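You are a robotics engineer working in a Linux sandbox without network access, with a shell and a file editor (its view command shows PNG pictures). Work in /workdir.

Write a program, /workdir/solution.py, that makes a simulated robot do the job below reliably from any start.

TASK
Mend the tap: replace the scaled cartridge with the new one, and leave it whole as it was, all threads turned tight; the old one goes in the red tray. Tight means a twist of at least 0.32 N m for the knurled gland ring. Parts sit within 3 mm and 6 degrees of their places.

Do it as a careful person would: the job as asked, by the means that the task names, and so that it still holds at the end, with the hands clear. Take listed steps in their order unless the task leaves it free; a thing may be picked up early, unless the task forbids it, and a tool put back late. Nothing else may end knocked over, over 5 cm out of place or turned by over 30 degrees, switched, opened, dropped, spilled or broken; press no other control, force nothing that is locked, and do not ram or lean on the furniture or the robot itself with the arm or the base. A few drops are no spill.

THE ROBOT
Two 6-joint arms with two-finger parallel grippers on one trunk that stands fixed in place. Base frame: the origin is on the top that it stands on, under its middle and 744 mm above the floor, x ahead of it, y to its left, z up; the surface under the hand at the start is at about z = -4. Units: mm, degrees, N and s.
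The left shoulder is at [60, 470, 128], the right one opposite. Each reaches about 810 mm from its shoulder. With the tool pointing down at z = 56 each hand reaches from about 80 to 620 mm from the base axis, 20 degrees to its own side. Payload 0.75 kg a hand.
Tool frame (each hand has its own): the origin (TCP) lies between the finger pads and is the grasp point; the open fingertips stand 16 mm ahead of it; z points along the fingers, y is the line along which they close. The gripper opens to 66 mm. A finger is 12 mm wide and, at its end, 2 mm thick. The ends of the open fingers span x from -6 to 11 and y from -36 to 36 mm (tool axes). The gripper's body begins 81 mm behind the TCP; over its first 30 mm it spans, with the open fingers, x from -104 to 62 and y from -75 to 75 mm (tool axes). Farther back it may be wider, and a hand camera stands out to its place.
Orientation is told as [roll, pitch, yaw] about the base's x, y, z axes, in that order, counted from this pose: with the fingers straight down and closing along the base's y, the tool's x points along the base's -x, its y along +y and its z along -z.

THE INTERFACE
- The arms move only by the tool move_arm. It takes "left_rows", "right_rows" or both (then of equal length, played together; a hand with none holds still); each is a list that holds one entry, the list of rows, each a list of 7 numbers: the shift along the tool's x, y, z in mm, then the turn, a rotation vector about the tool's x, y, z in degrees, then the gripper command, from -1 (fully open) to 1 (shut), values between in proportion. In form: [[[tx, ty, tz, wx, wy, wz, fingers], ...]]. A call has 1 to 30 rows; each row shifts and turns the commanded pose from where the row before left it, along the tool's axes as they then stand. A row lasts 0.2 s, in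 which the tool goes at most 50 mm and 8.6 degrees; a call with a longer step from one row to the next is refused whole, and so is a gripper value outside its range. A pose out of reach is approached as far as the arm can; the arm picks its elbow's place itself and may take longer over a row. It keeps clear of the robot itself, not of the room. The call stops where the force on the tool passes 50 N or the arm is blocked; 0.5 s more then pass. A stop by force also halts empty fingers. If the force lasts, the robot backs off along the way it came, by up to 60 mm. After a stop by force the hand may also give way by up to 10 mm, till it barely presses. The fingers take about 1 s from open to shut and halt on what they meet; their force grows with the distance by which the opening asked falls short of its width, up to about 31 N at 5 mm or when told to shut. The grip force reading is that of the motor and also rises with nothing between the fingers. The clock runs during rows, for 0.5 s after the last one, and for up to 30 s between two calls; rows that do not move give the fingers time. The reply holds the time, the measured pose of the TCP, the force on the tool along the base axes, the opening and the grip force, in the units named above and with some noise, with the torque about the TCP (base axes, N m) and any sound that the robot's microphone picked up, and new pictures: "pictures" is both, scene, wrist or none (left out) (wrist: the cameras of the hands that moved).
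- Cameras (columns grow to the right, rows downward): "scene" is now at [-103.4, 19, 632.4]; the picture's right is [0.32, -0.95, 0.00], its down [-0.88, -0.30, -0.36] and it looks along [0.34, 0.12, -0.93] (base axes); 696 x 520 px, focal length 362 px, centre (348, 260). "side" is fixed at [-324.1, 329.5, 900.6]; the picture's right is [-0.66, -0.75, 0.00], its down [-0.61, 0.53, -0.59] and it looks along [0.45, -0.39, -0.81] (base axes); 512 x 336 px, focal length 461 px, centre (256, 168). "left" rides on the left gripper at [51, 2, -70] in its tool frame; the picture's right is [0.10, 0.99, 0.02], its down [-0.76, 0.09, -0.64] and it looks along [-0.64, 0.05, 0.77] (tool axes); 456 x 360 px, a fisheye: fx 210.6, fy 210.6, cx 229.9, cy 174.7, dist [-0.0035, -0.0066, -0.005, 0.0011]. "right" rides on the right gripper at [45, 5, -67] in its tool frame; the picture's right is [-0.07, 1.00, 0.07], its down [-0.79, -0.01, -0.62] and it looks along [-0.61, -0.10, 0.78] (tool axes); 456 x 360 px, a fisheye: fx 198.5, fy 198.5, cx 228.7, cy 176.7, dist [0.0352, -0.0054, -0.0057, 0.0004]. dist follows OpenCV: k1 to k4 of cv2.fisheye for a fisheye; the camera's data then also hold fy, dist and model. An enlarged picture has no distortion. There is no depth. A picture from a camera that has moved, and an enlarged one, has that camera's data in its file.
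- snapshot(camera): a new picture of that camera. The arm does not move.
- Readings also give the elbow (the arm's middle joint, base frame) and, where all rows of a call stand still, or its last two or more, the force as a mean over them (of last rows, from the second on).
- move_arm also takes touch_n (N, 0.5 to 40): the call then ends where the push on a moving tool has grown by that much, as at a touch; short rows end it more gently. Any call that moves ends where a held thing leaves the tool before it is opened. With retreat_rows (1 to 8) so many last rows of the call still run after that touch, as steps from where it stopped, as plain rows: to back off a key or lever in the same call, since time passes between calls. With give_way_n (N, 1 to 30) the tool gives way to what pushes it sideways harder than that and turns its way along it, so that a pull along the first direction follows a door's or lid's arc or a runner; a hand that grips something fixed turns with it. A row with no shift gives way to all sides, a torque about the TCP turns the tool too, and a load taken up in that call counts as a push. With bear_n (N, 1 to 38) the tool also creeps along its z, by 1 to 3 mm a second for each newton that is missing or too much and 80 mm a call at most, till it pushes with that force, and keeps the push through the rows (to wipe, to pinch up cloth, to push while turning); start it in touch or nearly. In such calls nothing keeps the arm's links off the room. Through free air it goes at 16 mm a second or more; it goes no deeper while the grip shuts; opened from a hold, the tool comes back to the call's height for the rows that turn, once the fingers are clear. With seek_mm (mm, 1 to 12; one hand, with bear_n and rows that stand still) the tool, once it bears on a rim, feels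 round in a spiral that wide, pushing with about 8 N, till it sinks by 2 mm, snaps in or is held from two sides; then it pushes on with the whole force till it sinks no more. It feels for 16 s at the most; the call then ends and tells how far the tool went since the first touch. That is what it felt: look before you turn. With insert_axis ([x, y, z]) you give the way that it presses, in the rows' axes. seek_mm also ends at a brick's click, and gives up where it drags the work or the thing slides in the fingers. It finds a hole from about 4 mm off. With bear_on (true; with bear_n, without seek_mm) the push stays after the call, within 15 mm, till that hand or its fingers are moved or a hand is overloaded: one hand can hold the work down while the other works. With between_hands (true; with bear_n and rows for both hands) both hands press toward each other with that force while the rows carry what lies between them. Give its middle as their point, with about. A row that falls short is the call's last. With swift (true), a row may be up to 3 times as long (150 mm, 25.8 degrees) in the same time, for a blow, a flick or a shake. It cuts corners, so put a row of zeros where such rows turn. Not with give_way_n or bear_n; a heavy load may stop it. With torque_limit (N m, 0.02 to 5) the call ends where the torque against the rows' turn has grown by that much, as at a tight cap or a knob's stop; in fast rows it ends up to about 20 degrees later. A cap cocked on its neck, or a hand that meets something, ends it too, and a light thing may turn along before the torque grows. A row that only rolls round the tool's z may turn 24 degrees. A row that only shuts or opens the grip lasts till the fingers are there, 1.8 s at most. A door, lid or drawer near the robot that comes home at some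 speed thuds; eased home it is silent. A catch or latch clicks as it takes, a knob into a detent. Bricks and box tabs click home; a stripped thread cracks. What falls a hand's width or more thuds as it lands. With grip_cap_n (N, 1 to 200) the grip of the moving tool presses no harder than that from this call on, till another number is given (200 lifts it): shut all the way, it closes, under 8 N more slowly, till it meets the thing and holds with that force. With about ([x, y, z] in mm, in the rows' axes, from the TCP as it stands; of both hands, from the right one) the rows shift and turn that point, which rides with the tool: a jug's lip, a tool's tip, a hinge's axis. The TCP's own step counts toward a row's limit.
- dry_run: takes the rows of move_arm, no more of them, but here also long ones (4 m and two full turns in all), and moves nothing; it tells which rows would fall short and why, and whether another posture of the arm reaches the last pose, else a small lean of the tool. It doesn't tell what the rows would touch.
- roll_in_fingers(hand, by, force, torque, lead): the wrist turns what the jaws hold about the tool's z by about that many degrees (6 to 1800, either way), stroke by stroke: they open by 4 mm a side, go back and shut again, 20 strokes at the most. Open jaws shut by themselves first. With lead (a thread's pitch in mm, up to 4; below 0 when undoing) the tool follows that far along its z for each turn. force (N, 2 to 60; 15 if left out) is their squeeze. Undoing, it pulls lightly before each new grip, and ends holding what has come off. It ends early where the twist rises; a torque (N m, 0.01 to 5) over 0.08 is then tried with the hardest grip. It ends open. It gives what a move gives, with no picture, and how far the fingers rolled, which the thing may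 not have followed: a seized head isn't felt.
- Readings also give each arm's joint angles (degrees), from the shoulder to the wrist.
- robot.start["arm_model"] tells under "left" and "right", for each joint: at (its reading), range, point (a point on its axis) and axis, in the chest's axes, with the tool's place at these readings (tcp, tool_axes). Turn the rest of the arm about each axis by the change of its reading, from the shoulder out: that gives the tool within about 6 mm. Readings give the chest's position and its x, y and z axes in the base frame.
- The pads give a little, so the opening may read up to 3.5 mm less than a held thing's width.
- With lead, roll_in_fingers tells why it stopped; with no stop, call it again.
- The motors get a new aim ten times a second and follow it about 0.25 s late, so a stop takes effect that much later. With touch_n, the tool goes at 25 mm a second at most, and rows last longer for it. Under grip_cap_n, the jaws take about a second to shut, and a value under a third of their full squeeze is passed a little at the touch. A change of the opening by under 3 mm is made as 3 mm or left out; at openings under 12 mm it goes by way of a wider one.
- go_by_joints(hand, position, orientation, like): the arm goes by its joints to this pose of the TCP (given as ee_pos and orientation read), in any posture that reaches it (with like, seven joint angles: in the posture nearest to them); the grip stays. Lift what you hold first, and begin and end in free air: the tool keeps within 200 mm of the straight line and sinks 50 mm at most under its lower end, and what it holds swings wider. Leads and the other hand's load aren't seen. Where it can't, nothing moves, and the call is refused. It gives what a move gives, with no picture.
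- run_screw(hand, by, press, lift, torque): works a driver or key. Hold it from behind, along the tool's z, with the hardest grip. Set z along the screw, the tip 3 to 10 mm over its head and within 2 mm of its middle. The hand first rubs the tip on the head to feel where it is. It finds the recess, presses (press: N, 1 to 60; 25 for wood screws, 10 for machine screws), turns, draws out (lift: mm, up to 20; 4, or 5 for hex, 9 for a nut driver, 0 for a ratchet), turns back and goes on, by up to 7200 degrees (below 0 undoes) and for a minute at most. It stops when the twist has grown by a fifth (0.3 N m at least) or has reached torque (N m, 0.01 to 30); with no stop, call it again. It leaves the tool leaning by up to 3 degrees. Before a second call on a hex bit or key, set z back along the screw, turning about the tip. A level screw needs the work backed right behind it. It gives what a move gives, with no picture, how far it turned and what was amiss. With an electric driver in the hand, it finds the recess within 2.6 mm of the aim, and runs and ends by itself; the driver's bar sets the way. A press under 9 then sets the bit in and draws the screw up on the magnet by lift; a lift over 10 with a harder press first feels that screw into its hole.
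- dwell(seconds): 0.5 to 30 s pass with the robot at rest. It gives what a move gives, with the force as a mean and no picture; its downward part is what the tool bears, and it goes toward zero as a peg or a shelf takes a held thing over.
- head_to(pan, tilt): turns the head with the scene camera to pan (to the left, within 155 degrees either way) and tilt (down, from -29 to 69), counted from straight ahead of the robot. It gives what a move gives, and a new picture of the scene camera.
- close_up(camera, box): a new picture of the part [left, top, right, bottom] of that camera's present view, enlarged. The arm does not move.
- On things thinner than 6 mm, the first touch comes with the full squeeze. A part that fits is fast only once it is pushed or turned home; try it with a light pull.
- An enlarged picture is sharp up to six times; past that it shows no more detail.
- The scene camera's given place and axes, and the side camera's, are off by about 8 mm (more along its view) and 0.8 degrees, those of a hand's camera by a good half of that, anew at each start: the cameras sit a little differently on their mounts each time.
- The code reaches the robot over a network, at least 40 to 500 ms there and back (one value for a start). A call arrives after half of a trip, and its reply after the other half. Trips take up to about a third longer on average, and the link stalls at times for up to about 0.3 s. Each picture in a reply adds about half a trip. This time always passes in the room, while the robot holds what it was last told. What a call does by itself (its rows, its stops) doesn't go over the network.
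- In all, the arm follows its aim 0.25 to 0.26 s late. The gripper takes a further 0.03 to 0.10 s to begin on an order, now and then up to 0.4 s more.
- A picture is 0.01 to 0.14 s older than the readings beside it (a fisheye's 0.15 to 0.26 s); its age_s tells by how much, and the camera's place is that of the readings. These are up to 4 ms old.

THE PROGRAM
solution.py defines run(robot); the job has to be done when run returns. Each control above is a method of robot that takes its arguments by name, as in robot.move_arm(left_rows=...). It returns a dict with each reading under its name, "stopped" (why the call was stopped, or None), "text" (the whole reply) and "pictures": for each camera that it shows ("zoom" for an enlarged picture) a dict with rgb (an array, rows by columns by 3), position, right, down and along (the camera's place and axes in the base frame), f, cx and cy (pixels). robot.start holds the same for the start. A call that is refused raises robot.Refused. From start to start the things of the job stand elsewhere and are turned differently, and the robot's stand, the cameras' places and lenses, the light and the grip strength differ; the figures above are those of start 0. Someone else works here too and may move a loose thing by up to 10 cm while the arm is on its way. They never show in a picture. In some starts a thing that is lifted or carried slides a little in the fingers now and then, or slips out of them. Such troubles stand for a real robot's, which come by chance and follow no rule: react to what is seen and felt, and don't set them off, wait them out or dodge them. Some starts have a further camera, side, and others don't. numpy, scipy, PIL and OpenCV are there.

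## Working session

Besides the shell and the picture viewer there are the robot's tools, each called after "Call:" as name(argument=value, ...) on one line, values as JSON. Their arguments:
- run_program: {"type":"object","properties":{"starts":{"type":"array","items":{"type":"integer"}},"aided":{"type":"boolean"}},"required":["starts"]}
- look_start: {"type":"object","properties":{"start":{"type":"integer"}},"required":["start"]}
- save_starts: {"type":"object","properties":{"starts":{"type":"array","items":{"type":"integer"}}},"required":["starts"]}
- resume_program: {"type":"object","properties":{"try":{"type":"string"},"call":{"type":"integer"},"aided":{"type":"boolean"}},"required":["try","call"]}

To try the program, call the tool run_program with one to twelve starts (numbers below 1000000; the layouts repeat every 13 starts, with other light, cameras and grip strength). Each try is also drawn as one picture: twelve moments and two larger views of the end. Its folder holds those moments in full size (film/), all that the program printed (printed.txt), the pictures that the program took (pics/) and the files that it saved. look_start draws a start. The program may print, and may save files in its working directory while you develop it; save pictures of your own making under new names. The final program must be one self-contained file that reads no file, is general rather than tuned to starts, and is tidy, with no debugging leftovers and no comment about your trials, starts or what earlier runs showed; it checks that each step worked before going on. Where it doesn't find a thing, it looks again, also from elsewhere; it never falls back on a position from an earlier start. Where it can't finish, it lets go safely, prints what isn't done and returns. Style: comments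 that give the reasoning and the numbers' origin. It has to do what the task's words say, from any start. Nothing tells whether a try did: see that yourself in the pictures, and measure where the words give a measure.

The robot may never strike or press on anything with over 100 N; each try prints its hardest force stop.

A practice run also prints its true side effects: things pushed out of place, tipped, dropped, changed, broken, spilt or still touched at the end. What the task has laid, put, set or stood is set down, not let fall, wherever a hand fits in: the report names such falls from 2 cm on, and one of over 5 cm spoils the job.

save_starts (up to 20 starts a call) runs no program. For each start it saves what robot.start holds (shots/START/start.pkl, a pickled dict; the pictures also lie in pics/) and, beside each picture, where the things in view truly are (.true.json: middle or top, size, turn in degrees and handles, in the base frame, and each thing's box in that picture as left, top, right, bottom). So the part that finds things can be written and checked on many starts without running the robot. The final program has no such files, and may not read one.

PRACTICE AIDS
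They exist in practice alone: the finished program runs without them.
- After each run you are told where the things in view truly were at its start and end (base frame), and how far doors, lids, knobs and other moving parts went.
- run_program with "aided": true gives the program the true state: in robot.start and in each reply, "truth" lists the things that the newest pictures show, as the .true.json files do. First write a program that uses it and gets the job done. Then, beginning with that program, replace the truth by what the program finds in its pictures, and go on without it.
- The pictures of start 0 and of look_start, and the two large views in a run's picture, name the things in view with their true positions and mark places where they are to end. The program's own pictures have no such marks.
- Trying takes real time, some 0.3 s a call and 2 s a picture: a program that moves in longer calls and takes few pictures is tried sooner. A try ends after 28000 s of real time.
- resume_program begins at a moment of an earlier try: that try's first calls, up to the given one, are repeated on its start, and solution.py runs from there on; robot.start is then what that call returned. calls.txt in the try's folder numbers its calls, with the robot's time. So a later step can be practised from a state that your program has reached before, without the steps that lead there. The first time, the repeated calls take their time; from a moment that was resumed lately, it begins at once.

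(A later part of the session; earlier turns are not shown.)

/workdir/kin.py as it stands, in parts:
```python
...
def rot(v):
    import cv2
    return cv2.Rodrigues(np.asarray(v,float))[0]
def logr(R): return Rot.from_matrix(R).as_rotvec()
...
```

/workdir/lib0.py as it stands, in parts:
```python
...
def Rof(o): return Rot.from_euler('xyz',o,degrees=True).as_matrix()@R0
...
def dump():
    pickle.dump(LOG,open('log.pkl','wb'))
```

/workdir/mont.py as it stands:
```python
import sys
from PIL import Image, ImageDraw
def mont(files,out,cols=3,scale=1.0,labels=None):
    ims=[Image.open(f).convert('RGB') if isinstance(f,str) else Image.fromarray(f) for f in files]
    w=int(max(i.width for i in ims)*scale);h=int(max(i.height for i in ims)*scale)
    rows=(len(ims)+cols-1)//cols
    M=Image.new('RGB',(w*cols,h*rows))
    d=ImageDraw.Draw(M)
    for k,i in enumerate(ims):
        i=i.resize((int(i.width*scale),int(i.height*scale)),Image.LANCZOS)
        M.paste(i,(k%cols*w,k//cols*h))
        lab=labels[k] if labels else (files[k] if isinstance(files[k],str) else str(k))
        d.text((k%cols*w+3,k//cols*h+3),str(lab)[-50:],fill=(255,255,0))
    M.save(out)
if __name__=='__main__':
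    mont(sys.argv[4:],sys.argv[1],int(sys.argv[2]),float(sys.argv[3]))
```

View /workdir/tmp/a.png

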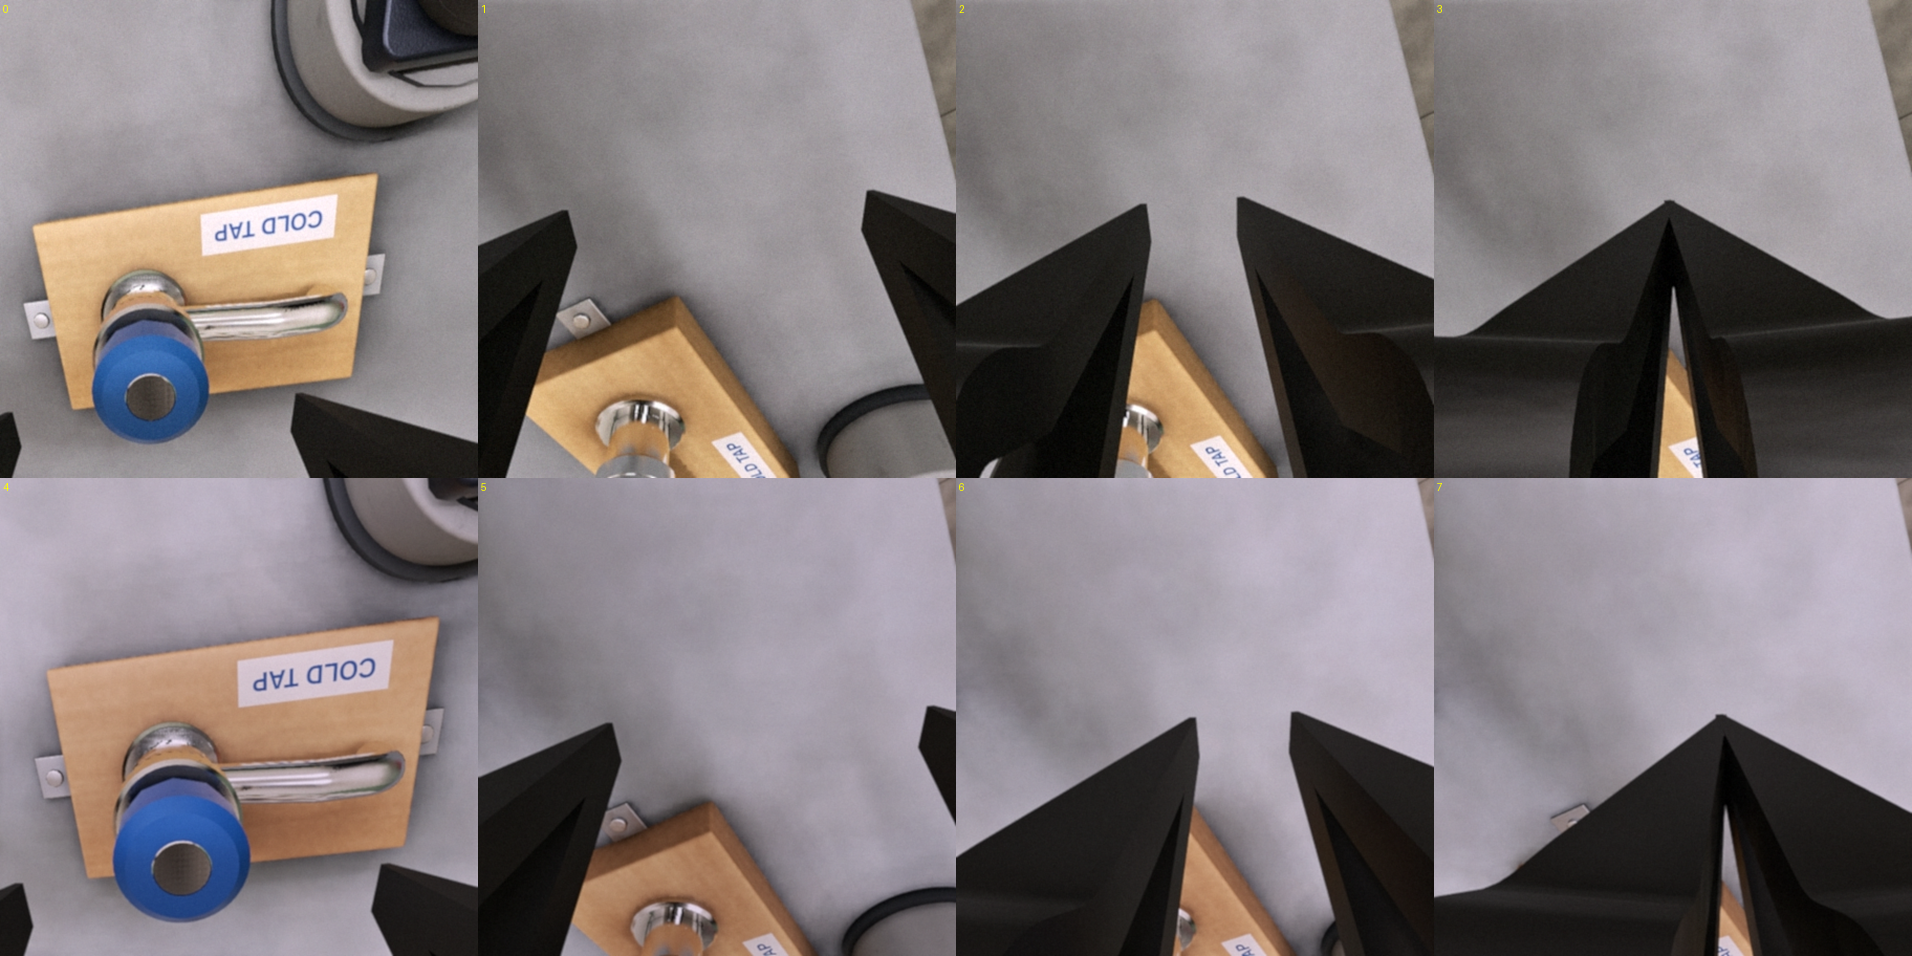

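```bash
cd /workdir; cat > vis0.py <<'E'
from kin import *
import cv2,pickle
from scipy.optimize import least_squares
from scipy.ndimage import map_coordinates,gaussian_filter,gaussian_filter1d
np.set_printoptions(precision=2,suppress=True,linewidth=200)
def T4(R,p):
    T=np.eye(4);T[:3,:3]=R;T[:3,3]=p;return T
def camT(p): return T4(Rot.from_matrix(np.array([p['right'],p['down'],p['along']]).T).as_matrix(),p['position'])
def proj(p,T,X):
    v=(X-T[:3,3])@T[:3,:3]
    return v[...,:2]/np.maximum(v[...,2:],1)*p['f']+[p['cx']-.5,p['cy']-.5]
def seg(a,b,n):
    t=np.linspace(0.04,0.96,n)[:,None];a=np.array(a,float);b=np.array(b,float)
    return a+(b-a)*t,np.tile((b-a)/np.linalg.norm(b-a),(n,1))
# G: x0,x1,b,h, lx0,lx1,ly0,ly1, knob r, knob ztop(edge), yoff
def model(G,C):
    x0,x1,b,h,l0,l1,m0,m1,kr,kz,yo=G
    X=[];D=[];K=[]
    c=[(x0,-b+yo),(x1,-b+yo),(x1,b+yo),(x0,b+yo)]
    for i in range(4):
        a,e=np.array(c[i]),np.array(c[(i+1)%4]);d=e-a;n=np.array([d[1],-d[0]])
        z=0 if (C[:2]-a)@n>0 else h
        x,t=seg([*a,z],[*e,z],40);X.append(x);D.append(t);K+=[0]*40
    c=[(l0,m0),(l0,m1),(l1,m1),(l1,m0)]
    for i in range(4):
        n=8 if i%2==0 else 20
        x,t=seg([*c[i],h],[*c[(i+1)%4],h],n);X.append(x);D.append(t);K+=[1]*n
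    a0=np.arctan2(C[1],C[0]);w=np.arccos(min(1,kr/np.hypot(*C[:2])))
    a=a0+np.linspace(w+.15,2*np.pi-w-.15,40)
    X.append(np.c_[kr*np.cos(a),kr*np.sin(a),0*a+kz]);D.append(np.c_[-np.sin(a),np.cos(a),0*a]);K+=[2]*40
    return np.vstack(X),np.vstack(D),np.array(K)
def occl(p,T,X):
    m=np.zeros(p['rgb'].shape[:2],np.uint8);a=np.linspace(0,6.28,24)
    P=np.vstack([np.c_[r*np.cos(a),r*np.sin(a),0*a+z] for r,z in((26,22),(25,100),(22,136))])
    cv2.fillConvexPoly(m,cv2.convexHull(proj(p,T,P).astype(np.int32)),1)
    P=np.array([[x,y,z] for x in(0,95) for y in(-10,10) for z in (45,85)])
    cv2.fillConvexPoly(m,cv2.convexHull(proj(p,T,P).astype(np.int32)),1)
    m|=cv2.dilate((cv2.blur(p['rgb'].max(2),(3,3))<55).astype(np.uint8),np.ones((7,7)))
    uv=proj(p,T,X)
    return map_coordinates(m,uv.T[::-1],order=0,cval=1)>0
def measure(p,T,G,w):
    X,D,K=model(G,T[:3,3]);uv=proj(p,T,X);t=proj(p,T,X+D*.1)-uv;t/=np.linalg.norm(t,axis=1)[:,None]+1e-12
    n=np.c_[-t[:,1],t[:,0]]
    im=p['rgb'].astype(float);f=gaussian_filter(im[...,0]-im[...,2],.8)
    s=np.arange(-w-2,w+2.01,.5)
    P=uv[:,None]+n[:,None]*s[None,:,None]
    v=map_coordinates(f,[P[...,1],P[...,0]],order=1,mode='nearest')
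    g=-gaussian_filter1d(v,1.5,axis=1,order=1)*2;g[K==2]*=-1
    i=g[:,2:-2].argmax(1)+2;r=np.arange(len(i));a,b,c=g[r,i-1],g[r,i],g[r,i+1]
    off=s[i]+.5*np.clip((a-c)/(2*(a-2*b+c)-1e-9),-1,1)
    m=uv+n*off[:,None];H,W=f.shape
    ok=(b>4)&(~occl(p,T,X)|(K==2))&(m>3).all(1)&(m<[W-4,H-4]).all(1)
    return m,n,ok
def pert(T,x): return T4(rot(x[:3]/100),x[3:])@T
def fit(p,T,G,ws=(50,30,15,8,4)):
    for w in ws:
        m,n,ok=measure(p,T,G,w);X=model(G,T[:3,3])[0]
        r=least_squares(lambda x:np.r_[((proj(p,pert(T,x),X)-m)*n).sum(1)[ok],x*.02],np.zeros(6),loss='cauchy',f_scale=w/6)
        T=pert(T,r.x)
    return T,np.median(abs(r.fun)),ok.sum()
def draw(p,T,G):
    im=p['rgb'].copy();m,n,ok=measure(p,T,G,4)
    for u,o in zip(proj(p,T,model(G,T[:3,3])[0]),ok): cv2.circle(im,tuple(int(x) for x in np.round(u*8)),8,(0,255,0) if o else (255,0,0),-1,cv2.LINE_AA,3)
    return im
E
cat > a2.py <<'E'
from vis0 import *
from mont import mont
G=np.array([-42,108,45,22,28,90,20,38,19.5,133,0.])
W=T4(rot([0,0,np.pi/2]),[119,-126,-7])
V=[]
for s in (8,21):
    L=pickle.load(open(f'runs/005_start{s}/log.pkl','rb'));Z=[]
    for n,k,r in L:
        if 'right_ee_pos' in r: last=r
        if n=='close_up': Z.append(dict(p=r['pictures']['zoom'],r=last,s=s,cam=k['camera']))
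    V+=Z[:-4]
for v in V:
    v['T'],e,n=fit(v['p'],np.linalg.inv(W)@camT(v['p']),G)
for it in range(4):
    w=[14,8,4,3][it]
    Ms=[measure(v['p'],v['T'],G,w) for v in V]
    def res(x):
        g=G+x[:11]
        return np.concatenate([((proj(v['p'],pert(v['T'],x[11+6*i:17+6*i]),model(g,v['T'][:3,3])[0])-m)*n).sum(1)[ok] for i,(v,(m,n,ok)) in enumerate(zip(V,Ms))]+[[100*(g[8]-19.5)]])
    from scipy.sparse import lil_matrix
    S=lil_matrix((sum(m[2].sum() for m in Ms)+1,11+6*len(V)));S[:,:11]=1;o=0
    for i,m in enumerate(Ms): S[o:o+m[2].sum(),11+6*i:17+6*i]=1;o+=m[2].sum()
    r=least_squares(res,np.zeros(11+6*len(V)),jac_sparsity=S,loss='soft_l1',f_scale=w/8,max_nfev=25,x_scale='jac')
    G=G+r.x[:11]
    for i,v in enumerate(V): v['T'],v['e'],v['n']=fit(v['p'],pert(v['T'],r.x[11+6*i:17+6*i]),G,(15,8,4))
    print(G,np.median(abs(r.fun)))
pickle.dump((G,V),open('tmp/ba.pkl','wb'))
for v in V:
    T=W@v['T'];N=camT(v['p']);E=T@np.linalg.inv(N);p=np.array(v['r']['right_ee_pos'])
    print(v['s'],p,np.array(v['r']['right_orientation']),'rot',np.degrees(logr(E[:3,:3])),'dTCP',(E@np.r_[p,1])[:3]-p,round(v['e'],2),v['n'])
mont([draw(v['p'],v['T'],G) for v in V[1:28:3]+V[25:28]],'tmp/a.png',4,1)
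E
time python3 a2.py
```

```text
[-47.85 110.4   48.38  23.32  30.92  93.01  23.04  40.82  19.5  126.21  -1.41] 0.27553698546097083
[-48.84 110.77  48.77  23.49  30.98  93.56  24.42  42.46  18.7  126.43  -0.3 ] 0.13330358524865013
[-50.87 115.54  50.84  24.75  32.33  97.6   25.58  44.39  19.44 132.42  -0.18] 0.11459835176247188
[-51.01 115.96  51.01  24.86  32.48  97.96  25.72  44.6   19.5  132.85  -0.13] 0.10999711034159548
8 [ 325.4 -370.7  301. ] [-0.3  0.3  0. ] rot [ 0.28 -0.34  0.19] dTCP [  0.1    3.15 -20.53] 0.21 225
8 [ 118.9 -130.   236.8] [-0.7 -0.5  0.1] rot [ 1.51  3.16 -2.45] dTCP [-10.71  -0.02  12.23] 0.09 229
8 [ 119.7 -126.   181.6] [ 0.  -0.6  0.1] rot [ 1.48  3.1  -2.95] dTCP [-10.88   0.69  12.35] 0.09 223
8 [ 120.  -126.7  179.9] [-0.6 -0.5 44.8] rot [ 1.19  3.2  -2.94] dTCP [-10.05  -2.24  11.49] 0.18 216
8 [ 119.8 -126.6  179.9] [-0.7  0.1 89.8] rot [ 1.08  2.95 -3.02] dTCP [-8.32 -4.69 11.87] 0.09 230
8 [ 119.7 -126.6  179.9] [ -0.4   0.5 134.8] rot [ 0.98  2.67 -3.06] dTCP [-5.3  -4.   11.21] 0.13 154
8 [ 119.7 -126.6  179.5] [-0.6  0.1 90.4] rot [ 1.08  2.94 -3.02] dTCP [-8.4  -4.55 11.97] 0.08 229
8 [ 119.2 -127.1  178.8] [-0.4 -0.6  0.4] rot [ 1.47  3.11 -2.99] dTCP [-10.76   0.79  12.35] 0.08 222
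8 [ 120.2 -127.1  179.1] [  0.5  -0.8 -59.7] rot [ 1.67  2.79 -3.03] dTCP [-7.58  3.4  12.13] 0.11 219
8 [ 118.6 -125.   232.3] [-1.2 -0.6 -0.5] rot [ 1.49  3.13 -2.5 ] dTCP [-10.88  -0.06  12.24] 0.09 229
8 [ 158.2 -144.8  193.5] [-1.6 -0.4 -0.1] rot [ 1.81  3.05 -2.89] dTCP [-9.91  1.49 11.67] 0.08 238
8 [ 159.1 -108.5  198.2] [-0.2 -0.8  0. ] rot [ 1.74  3.14 -2.82] dTCP [-9.73  0.67 12.15] 0.1 231
8 [160.1 -67.6 199.1] [-0.3 -0.7  0. ] rot [ 1.55  3.18 -2.71] dTCP [-9.54  0.76 12.1 ] 0.12 225
8 [159.1  -7.7 198.9] [-0.4 -0.7  0. ] rot [ 1.28  3.21 -2.38] dTCP [-9.28  0.86 12.21] 0.12 220
8 [157.4 -65.4 187.5] [-2.  -0.3  0. ] rot [ 1.5   3.1  -2.77] dTCP [-9.58  1.21 12.07] 0.11 223
8 [ 159.  -105.5  190.6] [-1.8 -0.3 -0.1] rot [ 1.71  3.07 -2.87] dTCP [-9.82  1.22 12.3 ] 0.09 218
8 [ 141.  -105.4  191. ] [-1.8 -0.4 -0.1] rot [ 1.56  2.97 -2.84] dTCP [-10.32   1.1   12.43] 0.14 211
8 [ 157.5 -107.5  193.3] [-1.4 -0.5 -0.1] rot [ 1.71  3.1  -2.84] dTCP [-9.75  1.   12.08] 0.1 221
8 [ 177.5 -107.6  198.6] [-0.4 -0.7 -0.1] rot [ 1.86  3.09 -2.81] dTCP [-9.56  1.01 11.91] 0.11 232
8 [ 160.6 -105.1  195.5] [-0.9 -0.6  0. ] rot [ 1.76  3.12 -2.82] dTCP [-9.61  0.87 12.14] 0.09 226
8 [ 141.3 -105.1  190.9] [18.2 -0.2 -0.2] rot [ 1.74  3.56 -2.8 ] dTCP [-9.08 -2.15 13.69] 0.12 228
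8 [ 140.5 -106.9  198.1] [-19.9  -0.5   0.2] rot [ 1.5   2.51 -2.68] dTCP [-10.05   3.24  10.05] 0.17 219
8 [ 140.9 -103.5  190.6] [ -2.  -15.4   0.5] rot [ 1.69  3.21 -2.73] dTCP [-12.82  -0.32   8.78] 0.12 214
8 [ 139.2 -107.1  218.7] [-0.3 14.  -0.2] rot [ 1.43  3.03 -2.67] dTCP [-6.63  1.1  15.07] 0.09 252
8 [ 120.2 -204.3  195.7] [-1.   0.9 59.8] rot [ 1.36  2.99 -2.83] dTCP [-10.51  -3.25  11.48] 0.1 155
8 [ 121.1 -214.2  102.5] [-0.7 -0.2 89.8] rot [ 0.97  2.37 -3.84] dTCP [-8.81 -2.71 11.82] 0.16 142
8 [ 120.8 -274.3  138.1] [-0.6  0.4 89.9] rot [ 1.27  2.33 -3.37] dTCP [-10.05  -2.95  11.18] 0.12 143
8 [  41.3 -275.5  137. ] [-1.   0.1 70.1] rot [ 0.3   3.04 -3.3 ] dTCP [-12.42  -5.4   11.24] 0.14 155
21 [ 275.6 -409.4  321. ] [-0.3  0.3 -0.1] rot [-1.08 -0.11 -0.26] dTCP [-7.98 -1.73  9.06] 0.17 229
21 [ 117.  -130.6  238.3] [-1.  -0.3  0.2] rot [ 1.07  2.4  -1.71] dTCP [ -3.75 -10.31  -3.68] 0.09 228
21 [ 118.2 -124.   184. ] [-0.2 -0.4  0.2] rot [ 1.06  2.34 -2.22] dTCP [-4.04 -9.39 -3.28] 0.09 220
21 [ 118.7 -125.8  179.4] [-0.6  0.  45. ] rot [ 1.4   2.28 -2.24] dTCP [ 2.08 -3.77 -3.93] 0.13 221
21 [ 118.7 -125.8  179.4] [-0.3  0.4 90.1] rot [ 1.84  2.4  -2.34] dTCP [ 1.59  3.65 -3.85] 0.15 224
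21 [ 119.2 -125.8  179.4] [ -0.1   0.7 134.6] rot [-5.97 27.92 -2.03] dTCP [96.64 -1.75 56.13] 0.58 95
21 [ 119.4 -125.4  179.4] [-0.6  0.3 90.4] rot [ 1.86  2.4  -2.33] dTCP [ 1.53  3.58 -3.73] 0.18 222
21 [ 119.4 -125.4  179.4] [-0.4 -0.6  0.3] rot [ 1.06  2.33 -2.25] dTCP [-3.61 -9.37 -3.43] 0.1 219
21 [ 119.7 -125.1  179.4] [  0.4  -0.6 -59.8] rot [ 0.94  2.89 -2.31] dTCP [-13.33  -8.32  -3.05] 0.1 203
21 [ 119.  -124.8  229.8] [-1.5 -0.3 -0.2] rot [ 1.06  2.37 -1.81] dTCP [ -3.9  -10.19  -3.43] 0.09 227
21 [ 159.7 -143.7  192.9] [-1.6 -0.1  0.1] rot [ 1.42  2.32 -2.19] dTCP [-2.98 -8.87 -3.72] 0.09 243
21 [ 160.  -107.6  199.6] [-0.2 -0.5  0.1] rot [ 1.28  2.41 -2.1 ] dTCP [-2.6  -8.89 -3.36] 0.08 234
21 [160.1 -67.5 198.7] [-0.3 -0.4  0.1] rot [ 1.08  2.46 -2.  ] dTCP [-2.41 -9.06 -3.24] 0.09 223
21 [160.8  -7.5 198.2] [-0.4 -0.4  0.1] rot [ 0.71  2.47 -1.69] dTCP [-1.96 -8.9  -3.77] 0.15 220
21 [158.6 -63.3 187.5] [-2.   0.   0.1] rot [ 1.    2.41 -2.04] dTCP [-2.53 -8.86 -3.21] 0.1 223
21 [ 158.5 -103.6  191. ] [-1.8 -0.1  0.1] rot [ 1.24  2.36 -2.15] dTCP [-2.82 -9.01 -3.11] 0.08 220
21 [ 140.8 -103.8  189.5] [-1.8 -0.1  0.1] rot [ 1.1   2.28 -2.13] dTCP [-3.51 -9.28 -2.92] 0.11 210
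21 [ 157.4 -107.2  190.3] [-1.7 -0.1  0.1] rot [ 1.25  2.36 -2.16] dTCP [-2.59 -9.21 -3.32] 0.09 220
21 [ 177.6 -108.   196.8] [-0.5 -0.4  0. ] rot [ 1.39  2.39 -2.16] dTCP [-2.53 -8.77 -3.43] 0.12 232
21 [ 160.6 -104.5  194.6] [-0.8 -0.3  0.1] rot [ 1.28  2.4  -2.13] dTCP [-2.69 -9.11 -3.22] 0.08 228
21 [ 140.3 -105.3  192.6] [18.3 -0.1  0. ] rot [ 1.29  2.64 -2.33] dTCP [-2.05 -6.85 -4.63] 0.09 227
21 [ 140.  -106.6  198.2] [-20.1  -0.3   0.1] rot [ 1.04  2.01 -1.79] dTCP [ -2.91 -11.07  -1.36] 0.11 220
21 [ 139.9 -103.7  190.1] [ -1.9 -15.3   0.5] rot [ 1.11  2.56 -2.14] dTCP [ -1.49 -11.16  -4.16] 0.17 211
21 [ 138.  -106.8  217.8] [-0.6 14.3 -0.2] rot [ 1.16  2.29 -1.85] dTCP [-3.57 -8.59 -2.11] 0.06 245
21 [ 120.5 -204.3  195.9] [-0.7  1.2 59.9] rot [ 1.84  2.16 -2.16] dTCP [ 1.6  -1.85 -4.35] 0.09 202
21 [ 120.1 -215.3  103. ] [-0.5  0.  90.1] rot [ 1.65  1.93 -3.18] dTCP [ 1.55  4.87 -3.54] 0.14 136
21 [ 119.8 -274.3  137. ] [-0.4  0.5 90.1] rot [ 1.92  1.78 -2.73] dTCP [-0.11  4.91 -3.87] 0.13 131
21 [  40.9 -274.7  137.6] [-0.6  0.5 70.1] rot [ 0.77  2.36 -2.59] dTCP [-0.16 -1.53 -3.96] 0.13 160
real	0m30.564s
user	0m36.954s
sys	0m0.212s
```

View /workdir/tmp/a.png

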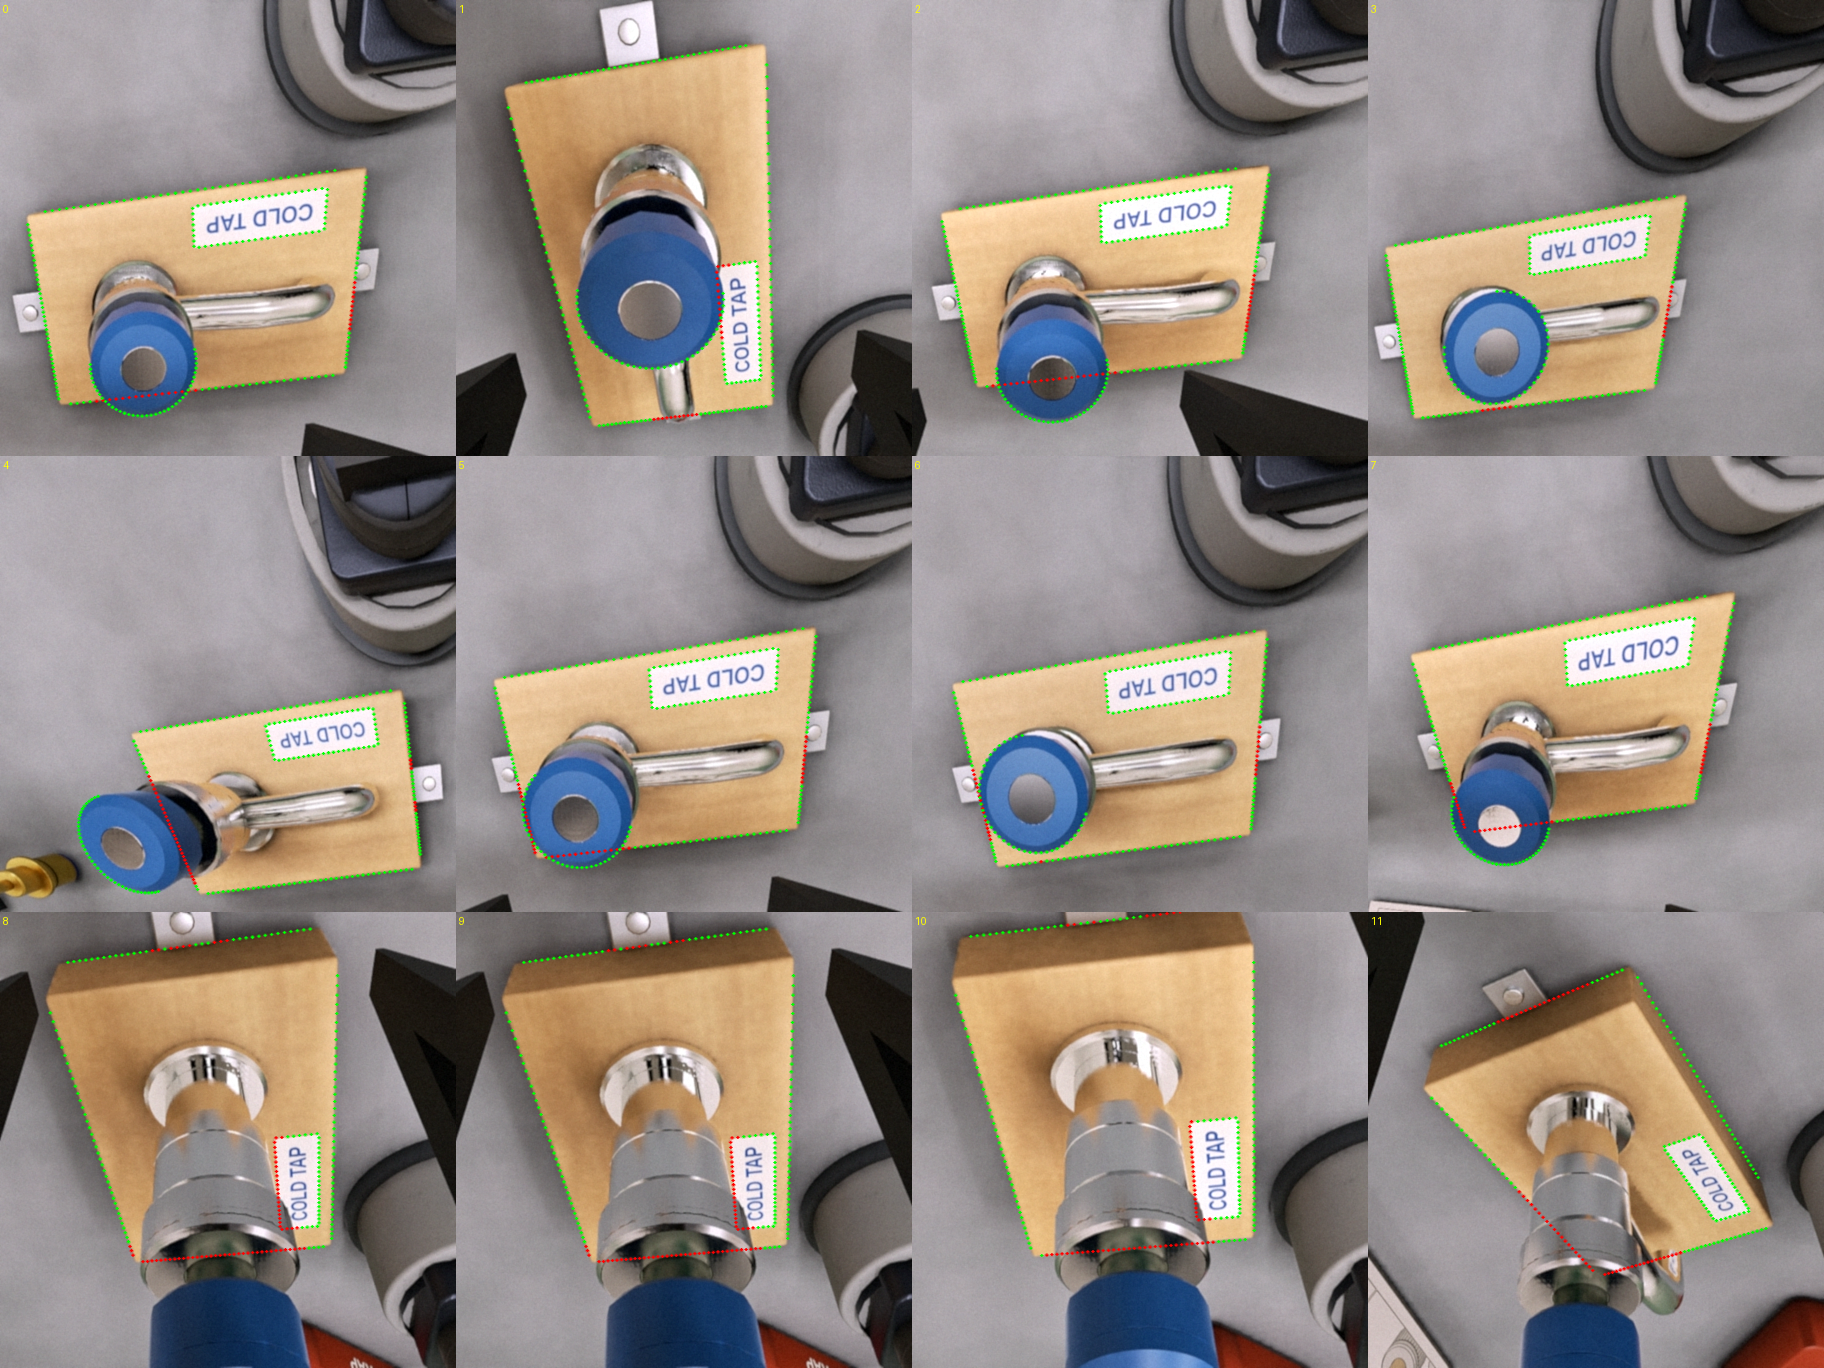

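```bash
cd /workdir; cat > a3.py <<'E'
from vis0 import *
G,V=pickle.load(open('tmp/ba.pkl','rb'))
W=T4(rot([0,0,np.pi/2]),[119,-126,-7])
for s in (8,21):
    L=pickle.load(open(f'runs/005_start{s}/log.pkl','rb'));K=Kin(L[0][2],'right')
    Z=[v for v in V if v['s']==s and v['cam']=='right' and v['e']<.3]
    for v in Z:
        r=v['r'];p,R=np.array(r['right_ee_pos']),Rof(r['right_orientation'])
        v['M']=np.linalg.inv(T4(R,p))@camT(v['p'])
    Ms=np.array([v['M'] for v in Z]);M=T4(Rot.from_matrix(Ms[:,:3,:3]).mean().as_matrix(),Ms[:,:3,3].mean(0));print('mount',M[:3,3],Ms[:,:3,3].std(0))
    for v in Z:
        T=camT(v['p'])@np.linalg.inv(M)
        v['q']=K.ik(T[:3,3],T[:3,:3],np.radians(np.array(v['r']['right_joint angles'])[IDX]))
    def res(x,grav):
        out=[]
        for v in Z:
            _,_,_,P,A=K.fk(v['q'],True)
            lev=np.cross(A,P[5]-P)[:,2]/300
            dq=x[:6].copy();dq[1:3]+=x[17:19]*lev[1:3]
            p,R,_=K.fk(v['q']+np.radians(dq))
            C=T4(R,p)@M@T4(rot(np.radians(x[6:9])),x[9:12])
            T=v['T'].copy();T[:3,3]*=1+x[16]/100
            T=T4(rot([0,0,np.pi/2+np.radians(x[15])]),W[:3,3]+x[12:15])@T
            E=T@np.linalg.inv(C)
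            out.append(np.r_[np.degrees(logr(E[:3,:3]))*3,(E@np.r_[119,-100,60,1])[:3]-[119,-100,60]])
        return np.r_[np.ravel(out),x[:6]*.05,x[6:9]*.3,x[9:12]*.03,x[12:16]*.5,x[16]*.03,x[17:19]*grav]
    for grav in (100,.05):
        r=least_squares(res,np.zeros(19),args=(grav,));x=r.x
        print('dq',x[:6],'mount',x[6:12],'W',x[12:17],'g',x[17:]);F=r.fun[:-19].reshape(-1,6);print(F.std(0))
    print(F.T)
E
time python3 a3.py
```

```text
mount [ 50.9    1.22 -64.86] [0.17 0.15 0.17]
dq [-0.52 -0.33 -0.17  2.99 -0.38  1.79] mount [ 0.39  0.03  0.05  0.54  2.58 -9.82] W [ 0.66  3.49  0.4   0.18 -0.03] g [-0. -0.]
[0.26 0.3  0.11 0.2  0.2  0.25]
dq [-0.49 -1.   -0.01  2.95 -0.36  1.8 ] mount [ 0.44  0.05  0.06  0.5   2.66 -9.38] W [ 0.44  2.21  0.86  0.21 -0.23] g [-0.35 -0.09]
[0.25 0.27 0.1  0.23 0.22 0.23]
[[ 0.14  0.03  0.18  0.48  0.08  0.49  0.05 -0.33  0.11  0.09  0.14 -0.13 -0.46 -0.16  0.11 -0.    0.12  0.16  0.22  0.09  0.14  0.17  0.06  0.35 -0.53 -0.38 -0.26]
 [-0.08 -0.22  0.24  0.26  0.46  0.26 -0.14 -0.14 -0.12  0.31  0.24  0.23  0.14  0.11  0.2  -0.31  0.23  0.34  0.25 -0.03 -0.11 -0.1   0.25  0.13 -0.42 -0.62 -0.45]
 [ 0.04  0.13  0.19 -0.03 -0.13 -0.03  0.09 -0.02  0.02  0.02 -0.11 -0.17 -0.1  -0.09 -0.07  0.03 -0.02 -0.15 -0.07  0.12  0.04  0.1   0.01  0.2  -0.09 -0.05  0.13]
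 [ 0.16 -0.23  0.27  0.    0.08 -0.14 -0.13  0.21 -0.01  0.25  0.22 -0.05 -0.44 -0.04  0.05  0.14  0.14  0.09  0.23 -0.19 -0.03 -0.32  0.37  0.2  -0.2  -0.03 -0.69]
 [ 0.01  0.14  0.12 -0.13  0.22  0.    0.18  0.24 -0.21  0.24 -0.13 -0.2  -0.39 -0.17  0.05  0.05 -0.07 -0.02 -0.03 -0.09  0.04  0.38 -0.52 -0.13  0.38 -0.11 -0.41]
 [ 0.01  0.17 -0.54  0.   -0.63  0.1   0.21  0.04  0.07 -0.32 -0.02 -0.1   0.25 -0.09  0.17  0.26 -0.06 -0.24 -0.01  0.22 -0.17  0.31 -0.01 -0.03  0.11 -0.13  0.24]]
mount [ 53.13   5.95 -67.87] [0.15 0.12 0.17]
dq [-0.51 -0.38 -0.05  2.97 -0.52  1.04] mount [-0.35 -0.39 -0.11 -7.71  0.68  7.91] W [ 0.61  3.31  0.21  0.18 -0.04] g [-0. -0.]
[0.37 0.29 0.13 0.19 0.19 0.25]
dq [-0.46 -1.14  0.2   2.91 -0.5   1.05] mount [-0.28 -0.36 -0.09 -7.77  0.84  8.31] W [ 0.36  1.86  0.74  0.21 -0.24] g [-0.4  -0.03]
[0.36 0.25 0.12 0.21 0.21 0.2 ]
[[ 0.17  0.15  0.32  0.61  0.66  0.11 -0.15  0.16  0.22  0.08 -0.18 -0.83 -0.31  0.09 -0.03  0.09  0.11  0.12  0.1   0.14  0.25  0.08  0.56 -0.61 -0.59 -0.49]
 [-0.2  -0.33  0.1   0.28  0.28 -0.32  0.02 -0.25  0.27  0.24  0.24  0.11  0.15  0.18 -0.26  0.16  0.44  0.25 -0.09 -0.23  0.01  0.23  0.09 -0.04 -0.59 -0.28]
 [ 0.1   0.14  0.22 -0.05 -0.04  0.17 -0.01  0.02 -0.   -0.09 -0.12 -0.1  -0.07 -0.09  0.04 -0.08 -0.22 -0.1   0.16 -0.01  0.07  0.17  0.08 -0.21 -0.19  0.15]
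 [ 0.1  -0.41  0.25  0.   -0.09 -0.05  0.04 -0.03  0.18  0.17 -0.07 -0.28 -0.09  0.03 -0.19  0.31 -0.07  0.06 -0.05 -0.04  0.16  0.45  0.14  0.05 -0.07 -0.6 ]
 [-0.17  0.16  0.26  0.18  0.1   0.15  0.15 -0.09  0.22  0.14 -0.2  -0.62  0.01  0.12 -0.01 -0.08  0.09 -0.03 -0.1   0.17  0.17 -0.4  -0.2   0.12 -0.29 -0.31]
 [-0.35  0.21 -0.31 -0.36 -0.25  0.07  0.03 -0.18 -0.21  0.09  0.16  0.01  0.04  0.16  0.28 -0.02  0.09  0.18 -0.07 -0.19  0.34 -0.16 -0.05 -0.04 -0.03  0.37]]
real	0m4.797s
user	0m4.868s
sys	0m0.132s
```

```bash
cd /workdir; cat > a4.py <<'E'
from vis0 import *
for s in (8,21):
    L=pickle.load(open(f'runs/005_start{s}/log.pkl','rb'));h='right'
    K=Kin(L[0][2],h)
    pc=np.array(L[0][2][h+'_ee_pos']);Rc=Rof([0,0,0]);qp=None
    E=[];S=[];TA=[];FF=[]
    for i,(n,k,r) in enumerate(L[:103]):
        if n not in('start','move_arm'): continue
        if n=='move_arm':
            for row in k[h+'_rows'][0]:
                pc=pc+Rc@row[:3];Rc=Rc@rot(np.radians(row[3:6]))
        q=np.radians(np.array(r[h+'_joint angles'])[IDX])
        qm=K.ik(np.array(r[h+'_ee_pos']),Rof(r[h+'_orientation']),q);qc=K.ik(pc,Rc,q);J=K.fk(q)[2]
        tau=-J.T@np.r_[np.array(r[h+'_force'])/1000,r[h+'_ft_torque']]
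        t1=-J[:3].T@np.array(r[h+'_force'])/1000; t2=-J[3:].T@np.array(r[h+'_ft_torque'])
        if qp is not None:
            if s==8 and (i<64 or i>97): print(i,np.degrees(qm-qp).round(0),np.degrees(qc-qm),t1[:3],t2[3:],tau)
            E.append(np.degrees(qc-qm));S.append(np.degrees(qm-qp))
        qp=qm
    E=np.array(E)[:-2];S=np.array(S)[:-2]
    for j in range(6):
        a=E[S[:,j]>.4,j];b=E[S[:,j]<-.4,j];print(j,'+ %.2f %.2f  - %.2f %.2f'%(a.mean(),a.std(),b.mean(),b.std()),len(a),len(b))
E
python3 a4.py
```

```text
2 [ 30. -10.   6.  -0.   4.  30.] [-0.24 -1.07  0.31  0.3   0.09 -0.25] [ 0.2  -0.49  2.87] [-0.07  0.41  0.07] [ 0.13 -0.08  3.28  0.11  2.39  0.07]
3 [ 30.  20.  -4.  -0. -16.  30.] [-0.02  0.4  -1.08  0.28 -0.39 -0.02] [ 0.52 -0.25 -3.53] [-0.09 -0.45  0.03] [ 0.49 -0.7  -3.98  0.19 -2.74  0.03]
4 [ 0.  0. -0. -0. -0.  0.] [-0.16  0.21 -0.9   0.36 -0.27 -0.05] [-0.03 -1.26 -4.5 ] [-0.08 -0.23  0.03] [-0.06 -1.49 -4.73 -0.13 -2.58  0.03]
7 [ -0.   1.   9.   0. -11.   0.] [-0.17 -0.    0.27  0.35 -0.52 -0.12] [-0.04  2.23  2.1 ] [-0.09 -0.44  0.04] [-0.08  1.79  1.66 -0.1  -0.3   0.04]
10 [  0.  -0.   0.  -0.  -0. -45.] [-0.21  0.04 -0.1   0.54 -0.22 -0.5 ] [-0.18  0.08 -0.79] [ 0.04  0.1  -0.05] [-0.13  0.18 -0.69 -0.07 -0.49 -0.05]
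13 [  0.   0.  -0.   0.   0. -45.] [-0.2  -0.   -0.06  0.47 -0.27 -0.48] [-0.1   0.59  0.13] [ 0.09 -0.01 -0.05] [-0.05  0.58  0.12  0.04 -0.27 -0.05]
16 [ -0.  -0.   0.   0.  -0. -45.] [-0.18  0.01 -0.08  0.4  -0.25 -0.44] [ 0.28  0.15 -0.73] [ 0.02  0.05 -0.03] [ 0.31  0.21 -0.67  0.17 -0.53 -0.03]
19 [-0.  0.  0.  0. -0. 44.] [-0.16 -0.02 -0.12  0.37 -0.21  0.18] [-0.01  0.13 -1.21] [0.05 0.21 0.04] [-0.05  0.34 -0.99  0.04 -0.68  0.04]
22 [ 0.  0.  0.  0.  0. 90.] [-0.26 -0.12 -0.13  0.42 -0.39  0.07] [ 0.27 -1.25 -4.24] [0.05 0.42 0.06] [ 0.21 -0.83 -3.82  0.17 -1.74  0.05]
25 [-0.  0. -0. -0.  0. 60.] [-0.23 -0.15 -0.04  0.66 -0.45 -0.04] [0.16 1.43 1.98] [-0.12 -0.45  0.02] [ 0.15  0.99  1.53 -0.02  0.07  0.02]
28 [  0.   0. -10.   0.  11. -59.] [-0.44 -1.03 -0.32  0.53 -0.1  -0.94] [ 0.24 -2.26 -3.59] [-0.06  0.45 -0.05] [ 0.29 -1.81 -3.14  0.05 -0.7  -0.05]
31 [-7. -1.  9. -0. -7. -7.] [-0.62 -1.36  0.23  0.63 -0.67 -0.8 ] [-0.11  0.49  4.9 ] [-0.03 -0.45 -0.04] [-0.06  0.05  4.46 -0.05  2.58 -0.04]
34 [ 1.  6. -8.  0.  1.  1.] [-0.27  0.31 -0.83  0.62  0.17 -0.33] [ 0.6  -1.67 -5.01] [-0.03  0.44  0.05] [ 0.54 -1.23 -4.57  0.25 -2.17  0.05]
37 [  1.   8. -10.   0.   3.   1.] [-0.11  0.03 -0.36  0.53 -0.16 -0.13] [ 0.69 -1.7  -5.08] [-0.06  0.45  0.08] [ 0.6  -1.25 -4.64  0.24 -2.47  0.08]
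40 [  2.  13. -19.  -0.   6.   2.] [-0.22  0.08 -0.53  0.54 -0.15 -0.19] [ 0.68 -2.55 -6.12] [-0.05  0.42  0.05] [ 0.63 -2.13 -5.71  0.2  -3.58  0.04]
43 [ -1. -11.  19.   0.  -6.  -1.] [-0.54 -1.61 -0.31  0.53 -0.33 -0.58] [-0.56  0.82  5.4 ] [-0.06 -0.47 -0.06] [-0.49  0.36  4.94 -0.29  3.18 -0.06]
46 [-2. -8. 10. -0. -2. -1.] [-0.36 -1.48 -0.03  0.54 -0.52 -0.51] [-0.39  0.66  4.98] [-0.04 -0.45 -0.07] [-0.31  0.2   4.53 -0.21  2.71 -0.07]
49 [ 3. -1.  1. -0. -0.  3.] [-0.07 -1.58  0.16  0.54 -0.62 -0.23] [0.47 0.78 5.27] [-0.03 -0.45 -0.03] [ 0.51  0.33  4.82  0.26  2.83 -0.03]
52 [-2.  0. -0. -0.  0. -2.] [-0.55 -0.7  -0.5   0.63 -0.39 -0.71] [-0.64 -1.71 -3.01] [-0.05 -0.   -0.03] [-0.61 -1.71 -3.01 -0.42 -1.17 -0.03]
55 [-3.  0. -1.  0.  0. -3.] [-0.5   0.11 -0.53  0.6  -0.13 -0.65] [-0.34 -1.24 -4.81] [ 0.01  0.26 -0.04] [-0.3  -0.99 -4.56 -0.21 -2.48 -0.05]
58 [ 3. -0.  1. -0. -0.  2.] [-0.18 -0.92  0.19  0.6  -0.36 -0.23] [0.18 1.35 3.94] [-0.01 -0.36  0.07] [0.11 0.99 3.58 0.11 1.68 0.08]
61 [  0. -12.  17.   6. -23.  -1.] [-0.01 -1.62  0.32  0.59 -0.72 -0.4 ] [0.44 0.74 4.67] [ 0.08 -0.47  0.02] [0.4  0.28 4.2  0.09 2.28 0.03]
98 [-0.  0.  0. -0. -1.  0.] [-0.1   0.45  0.28  0.66 -0.98 -0.58] [-0.38  1.9   2.34] [-0.1  -0.44 -0.08] [-0.29  1.46  1.9  -0.31 -0.05 -0.08]
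99 [-0.  1.  0.  0. -1. -0.] [-0.01  0.35  0.25  0.6  -0.94 -0.45] [-0.37  1.99  2.29] [-0.12 -0.44 -0.08] [-0.28  1.54  1.85 -0.32 -0.12 -0.08]
100 [-0.  1.  0. -0. -1. -0.] [ 0.12  0.2   0.39  0.61 -0.94 -0.43] [-0.34  1.87  2.09] [-0.08 -0.47 -0.07] [-0.26  1.4   1.62 -0.26 -0.19 -0.07]
101 [ 0. -0.  0. -0. -0.  0.] [ 0.07  0.83  0.52  0.68 -1.61 -0.53] [-0.15  4.47  3.22] [ 0.01 -0.61  0.07] [-0.21  3.86  2.61 -0.05 -1.06  0.07]
102 [ 0. -0.  0.  0.  0.  0.] [ 0.07  1.44  0.71  0.67 -2.4  -0.52] [0.03 8.52 5.44] [-0.09 -0.87  0.04] [ 0.    7.64  4.56 -0.02 -2.15  0.04]
0 + -0.12 0.11  - -0.42 0.15 12 8
1 + 0.28 0.19  - -1.34 0.40 16 10
2 + 0.21 0.22  - -0.58 0.24 15 9
3 + 0.70 0.11  - 0.33 0.08 2 3
4 + -0.00 0.19  - -0.74 0.23 9 17
5 + -0.09 0.17  - -0.58 0.14 14 14
0 + 0.14 0.21  - -0.32 0.07 13 7
1 + 0.07 0.21  - -1.49 0.59 16 10
2 + 0.38 0.28  - -0.47 0.18 16 8
3 + 0.52 0.09  - 0.20 0.16 2 4
4 + -0.05 0.14  - -0.76 0.20 8 19
5 + 0.08 0.23  - -0.37 0.18 15 14
```

```bash
cd /workdir; cat > a5.py <<'E'
from vis0 import *
from mont import mont
MF={8:[0.44,0.05,0.06,0.5,2.66,-9.38],21:[-0.28,-0.36,-0.09,-7.77,0.84,8.31]}
ims=[]
for s in (8,21):
    L=pickle.load(open(f'runs/005_start{s}/log.pkl','rb'));Z=[]
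    for n,k,r in L:
        if 'right_ee_pos' in r: last=r
        if n=='close_up' and k['camera']=='right': Z.append((r['pictures']['zoom'],last))
    Ms=np.array([np.linalg.inv(T4(Rof(r['right_orientation']),r['right_ee_pos']))@camT(p) for p,r in Z])
    M=T4(Rot.from_matrix(Ms[:,:3,:3]).mean().as_matrix(),Ms[:,:3,3].mean(0))@T4(rot(np.radians(MF[s][:3])),MF[s][3:])
    for p,r in Z[-4:-1]:
        g=cv2.resize(p['rgb'].mean(2),None,fx=4,fy=4,interpolation=cv2.INTER_CUBIC)
        m=(g<85).astype(np.uint8);m[1200:]=0
        cs=sorted(cv2.findContours(m,cv2.RETR_EXTERNAL,cv2.CHAIN_APPROX_NONE)[0],key=cv2.contourArea)[-2:]
        w=r['right_gripper_width']
        for c in sorted(cs,key=lambda c:c[:,0,0].mean()):
            a=(cv2.approxPolyDP(c,4,True)[:,0]+.5)/4;a=a[(a[:,1]<295)&(a[:,0]>2)&(a[:,0]<454)]
            d=np.c_[(a-[p['cx'],p['cy']])/p['f'],np.ones(len(a))]@M[:3,:3].T
            X=M[:3,3]+d*((16-M[2,3])/d[:,2:])
            print(s,w,[tuple(np.round([x[0],x[1]-np.sign(x[1])*w/2],2).tolist()) for x in X])
    p=Z[-3][0]['rgb'];ims.append(cv2.resize(p[170:330,60:420],None,fx=4,fy=4,interpolation=cv2.INTER_CUBIC))
mont([(255*(i/255)**.6).astype(np.uint8) for i in ims],'tmp/a.png',1,.8)
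E
python3 a5.py
```

```text
8 65.9 [(8.3, 0.51), (8.4, -0.97), (-16.51, -7.02), (-1.75, 0.5)]
8 65.9 [(8.63, 0.15), (-0.99, -0.06), (8.59, 1.62)]
8 43.0 [(8.27, 0.4), (8.37, -1.0), (-17.99, -5.71), (-1.72, 0.35)]
8 43.0 [(8.48, 0.14), (-1.29, 0.07), (8.35, 2.03)]
8 19.9 [(-21.69, 3.02), (-21.39, 2.18), (-19.01, 1.06), (-17.44, -1.44), (-17.62, -2.65), (-17.17, -3.2), (-12.15, -2.37), (-1.43, 0.26), (8.3, 0.12), (8.39, -1.09), (-21.37, -2.87), (-19.98, -1.51), (-18.71, -1.24), (-18.69, -0.11), (-19.82, 0.25), (-20.73, 1.23)]
8 19.9 [(8.5, 0.28), (-1.55, 0.25), (8.38, 1.97)]
21 66.1 [(8.7, 0.47), (8.64, -1.51), (-1.34, 0.29)]
21 66.1 [(8.14, 0.14), (-1.76, -0.15), (8.19, 1.21)]
21 43.0 [(8.45, 0.34), (8.72, -0.87), (-1.4, 0.19)]
21 43.0 [(8.22, 0.09), (-1.57, -0.11), (8.16, 1.83)]
21 20.0 [(8.32, 0.12), (8.3, -1.44), (-1.82, -0.05)]
21 20.0 [(8.32, 0.28), (-1.33, 0.0), (8.22, 1.84)]
```

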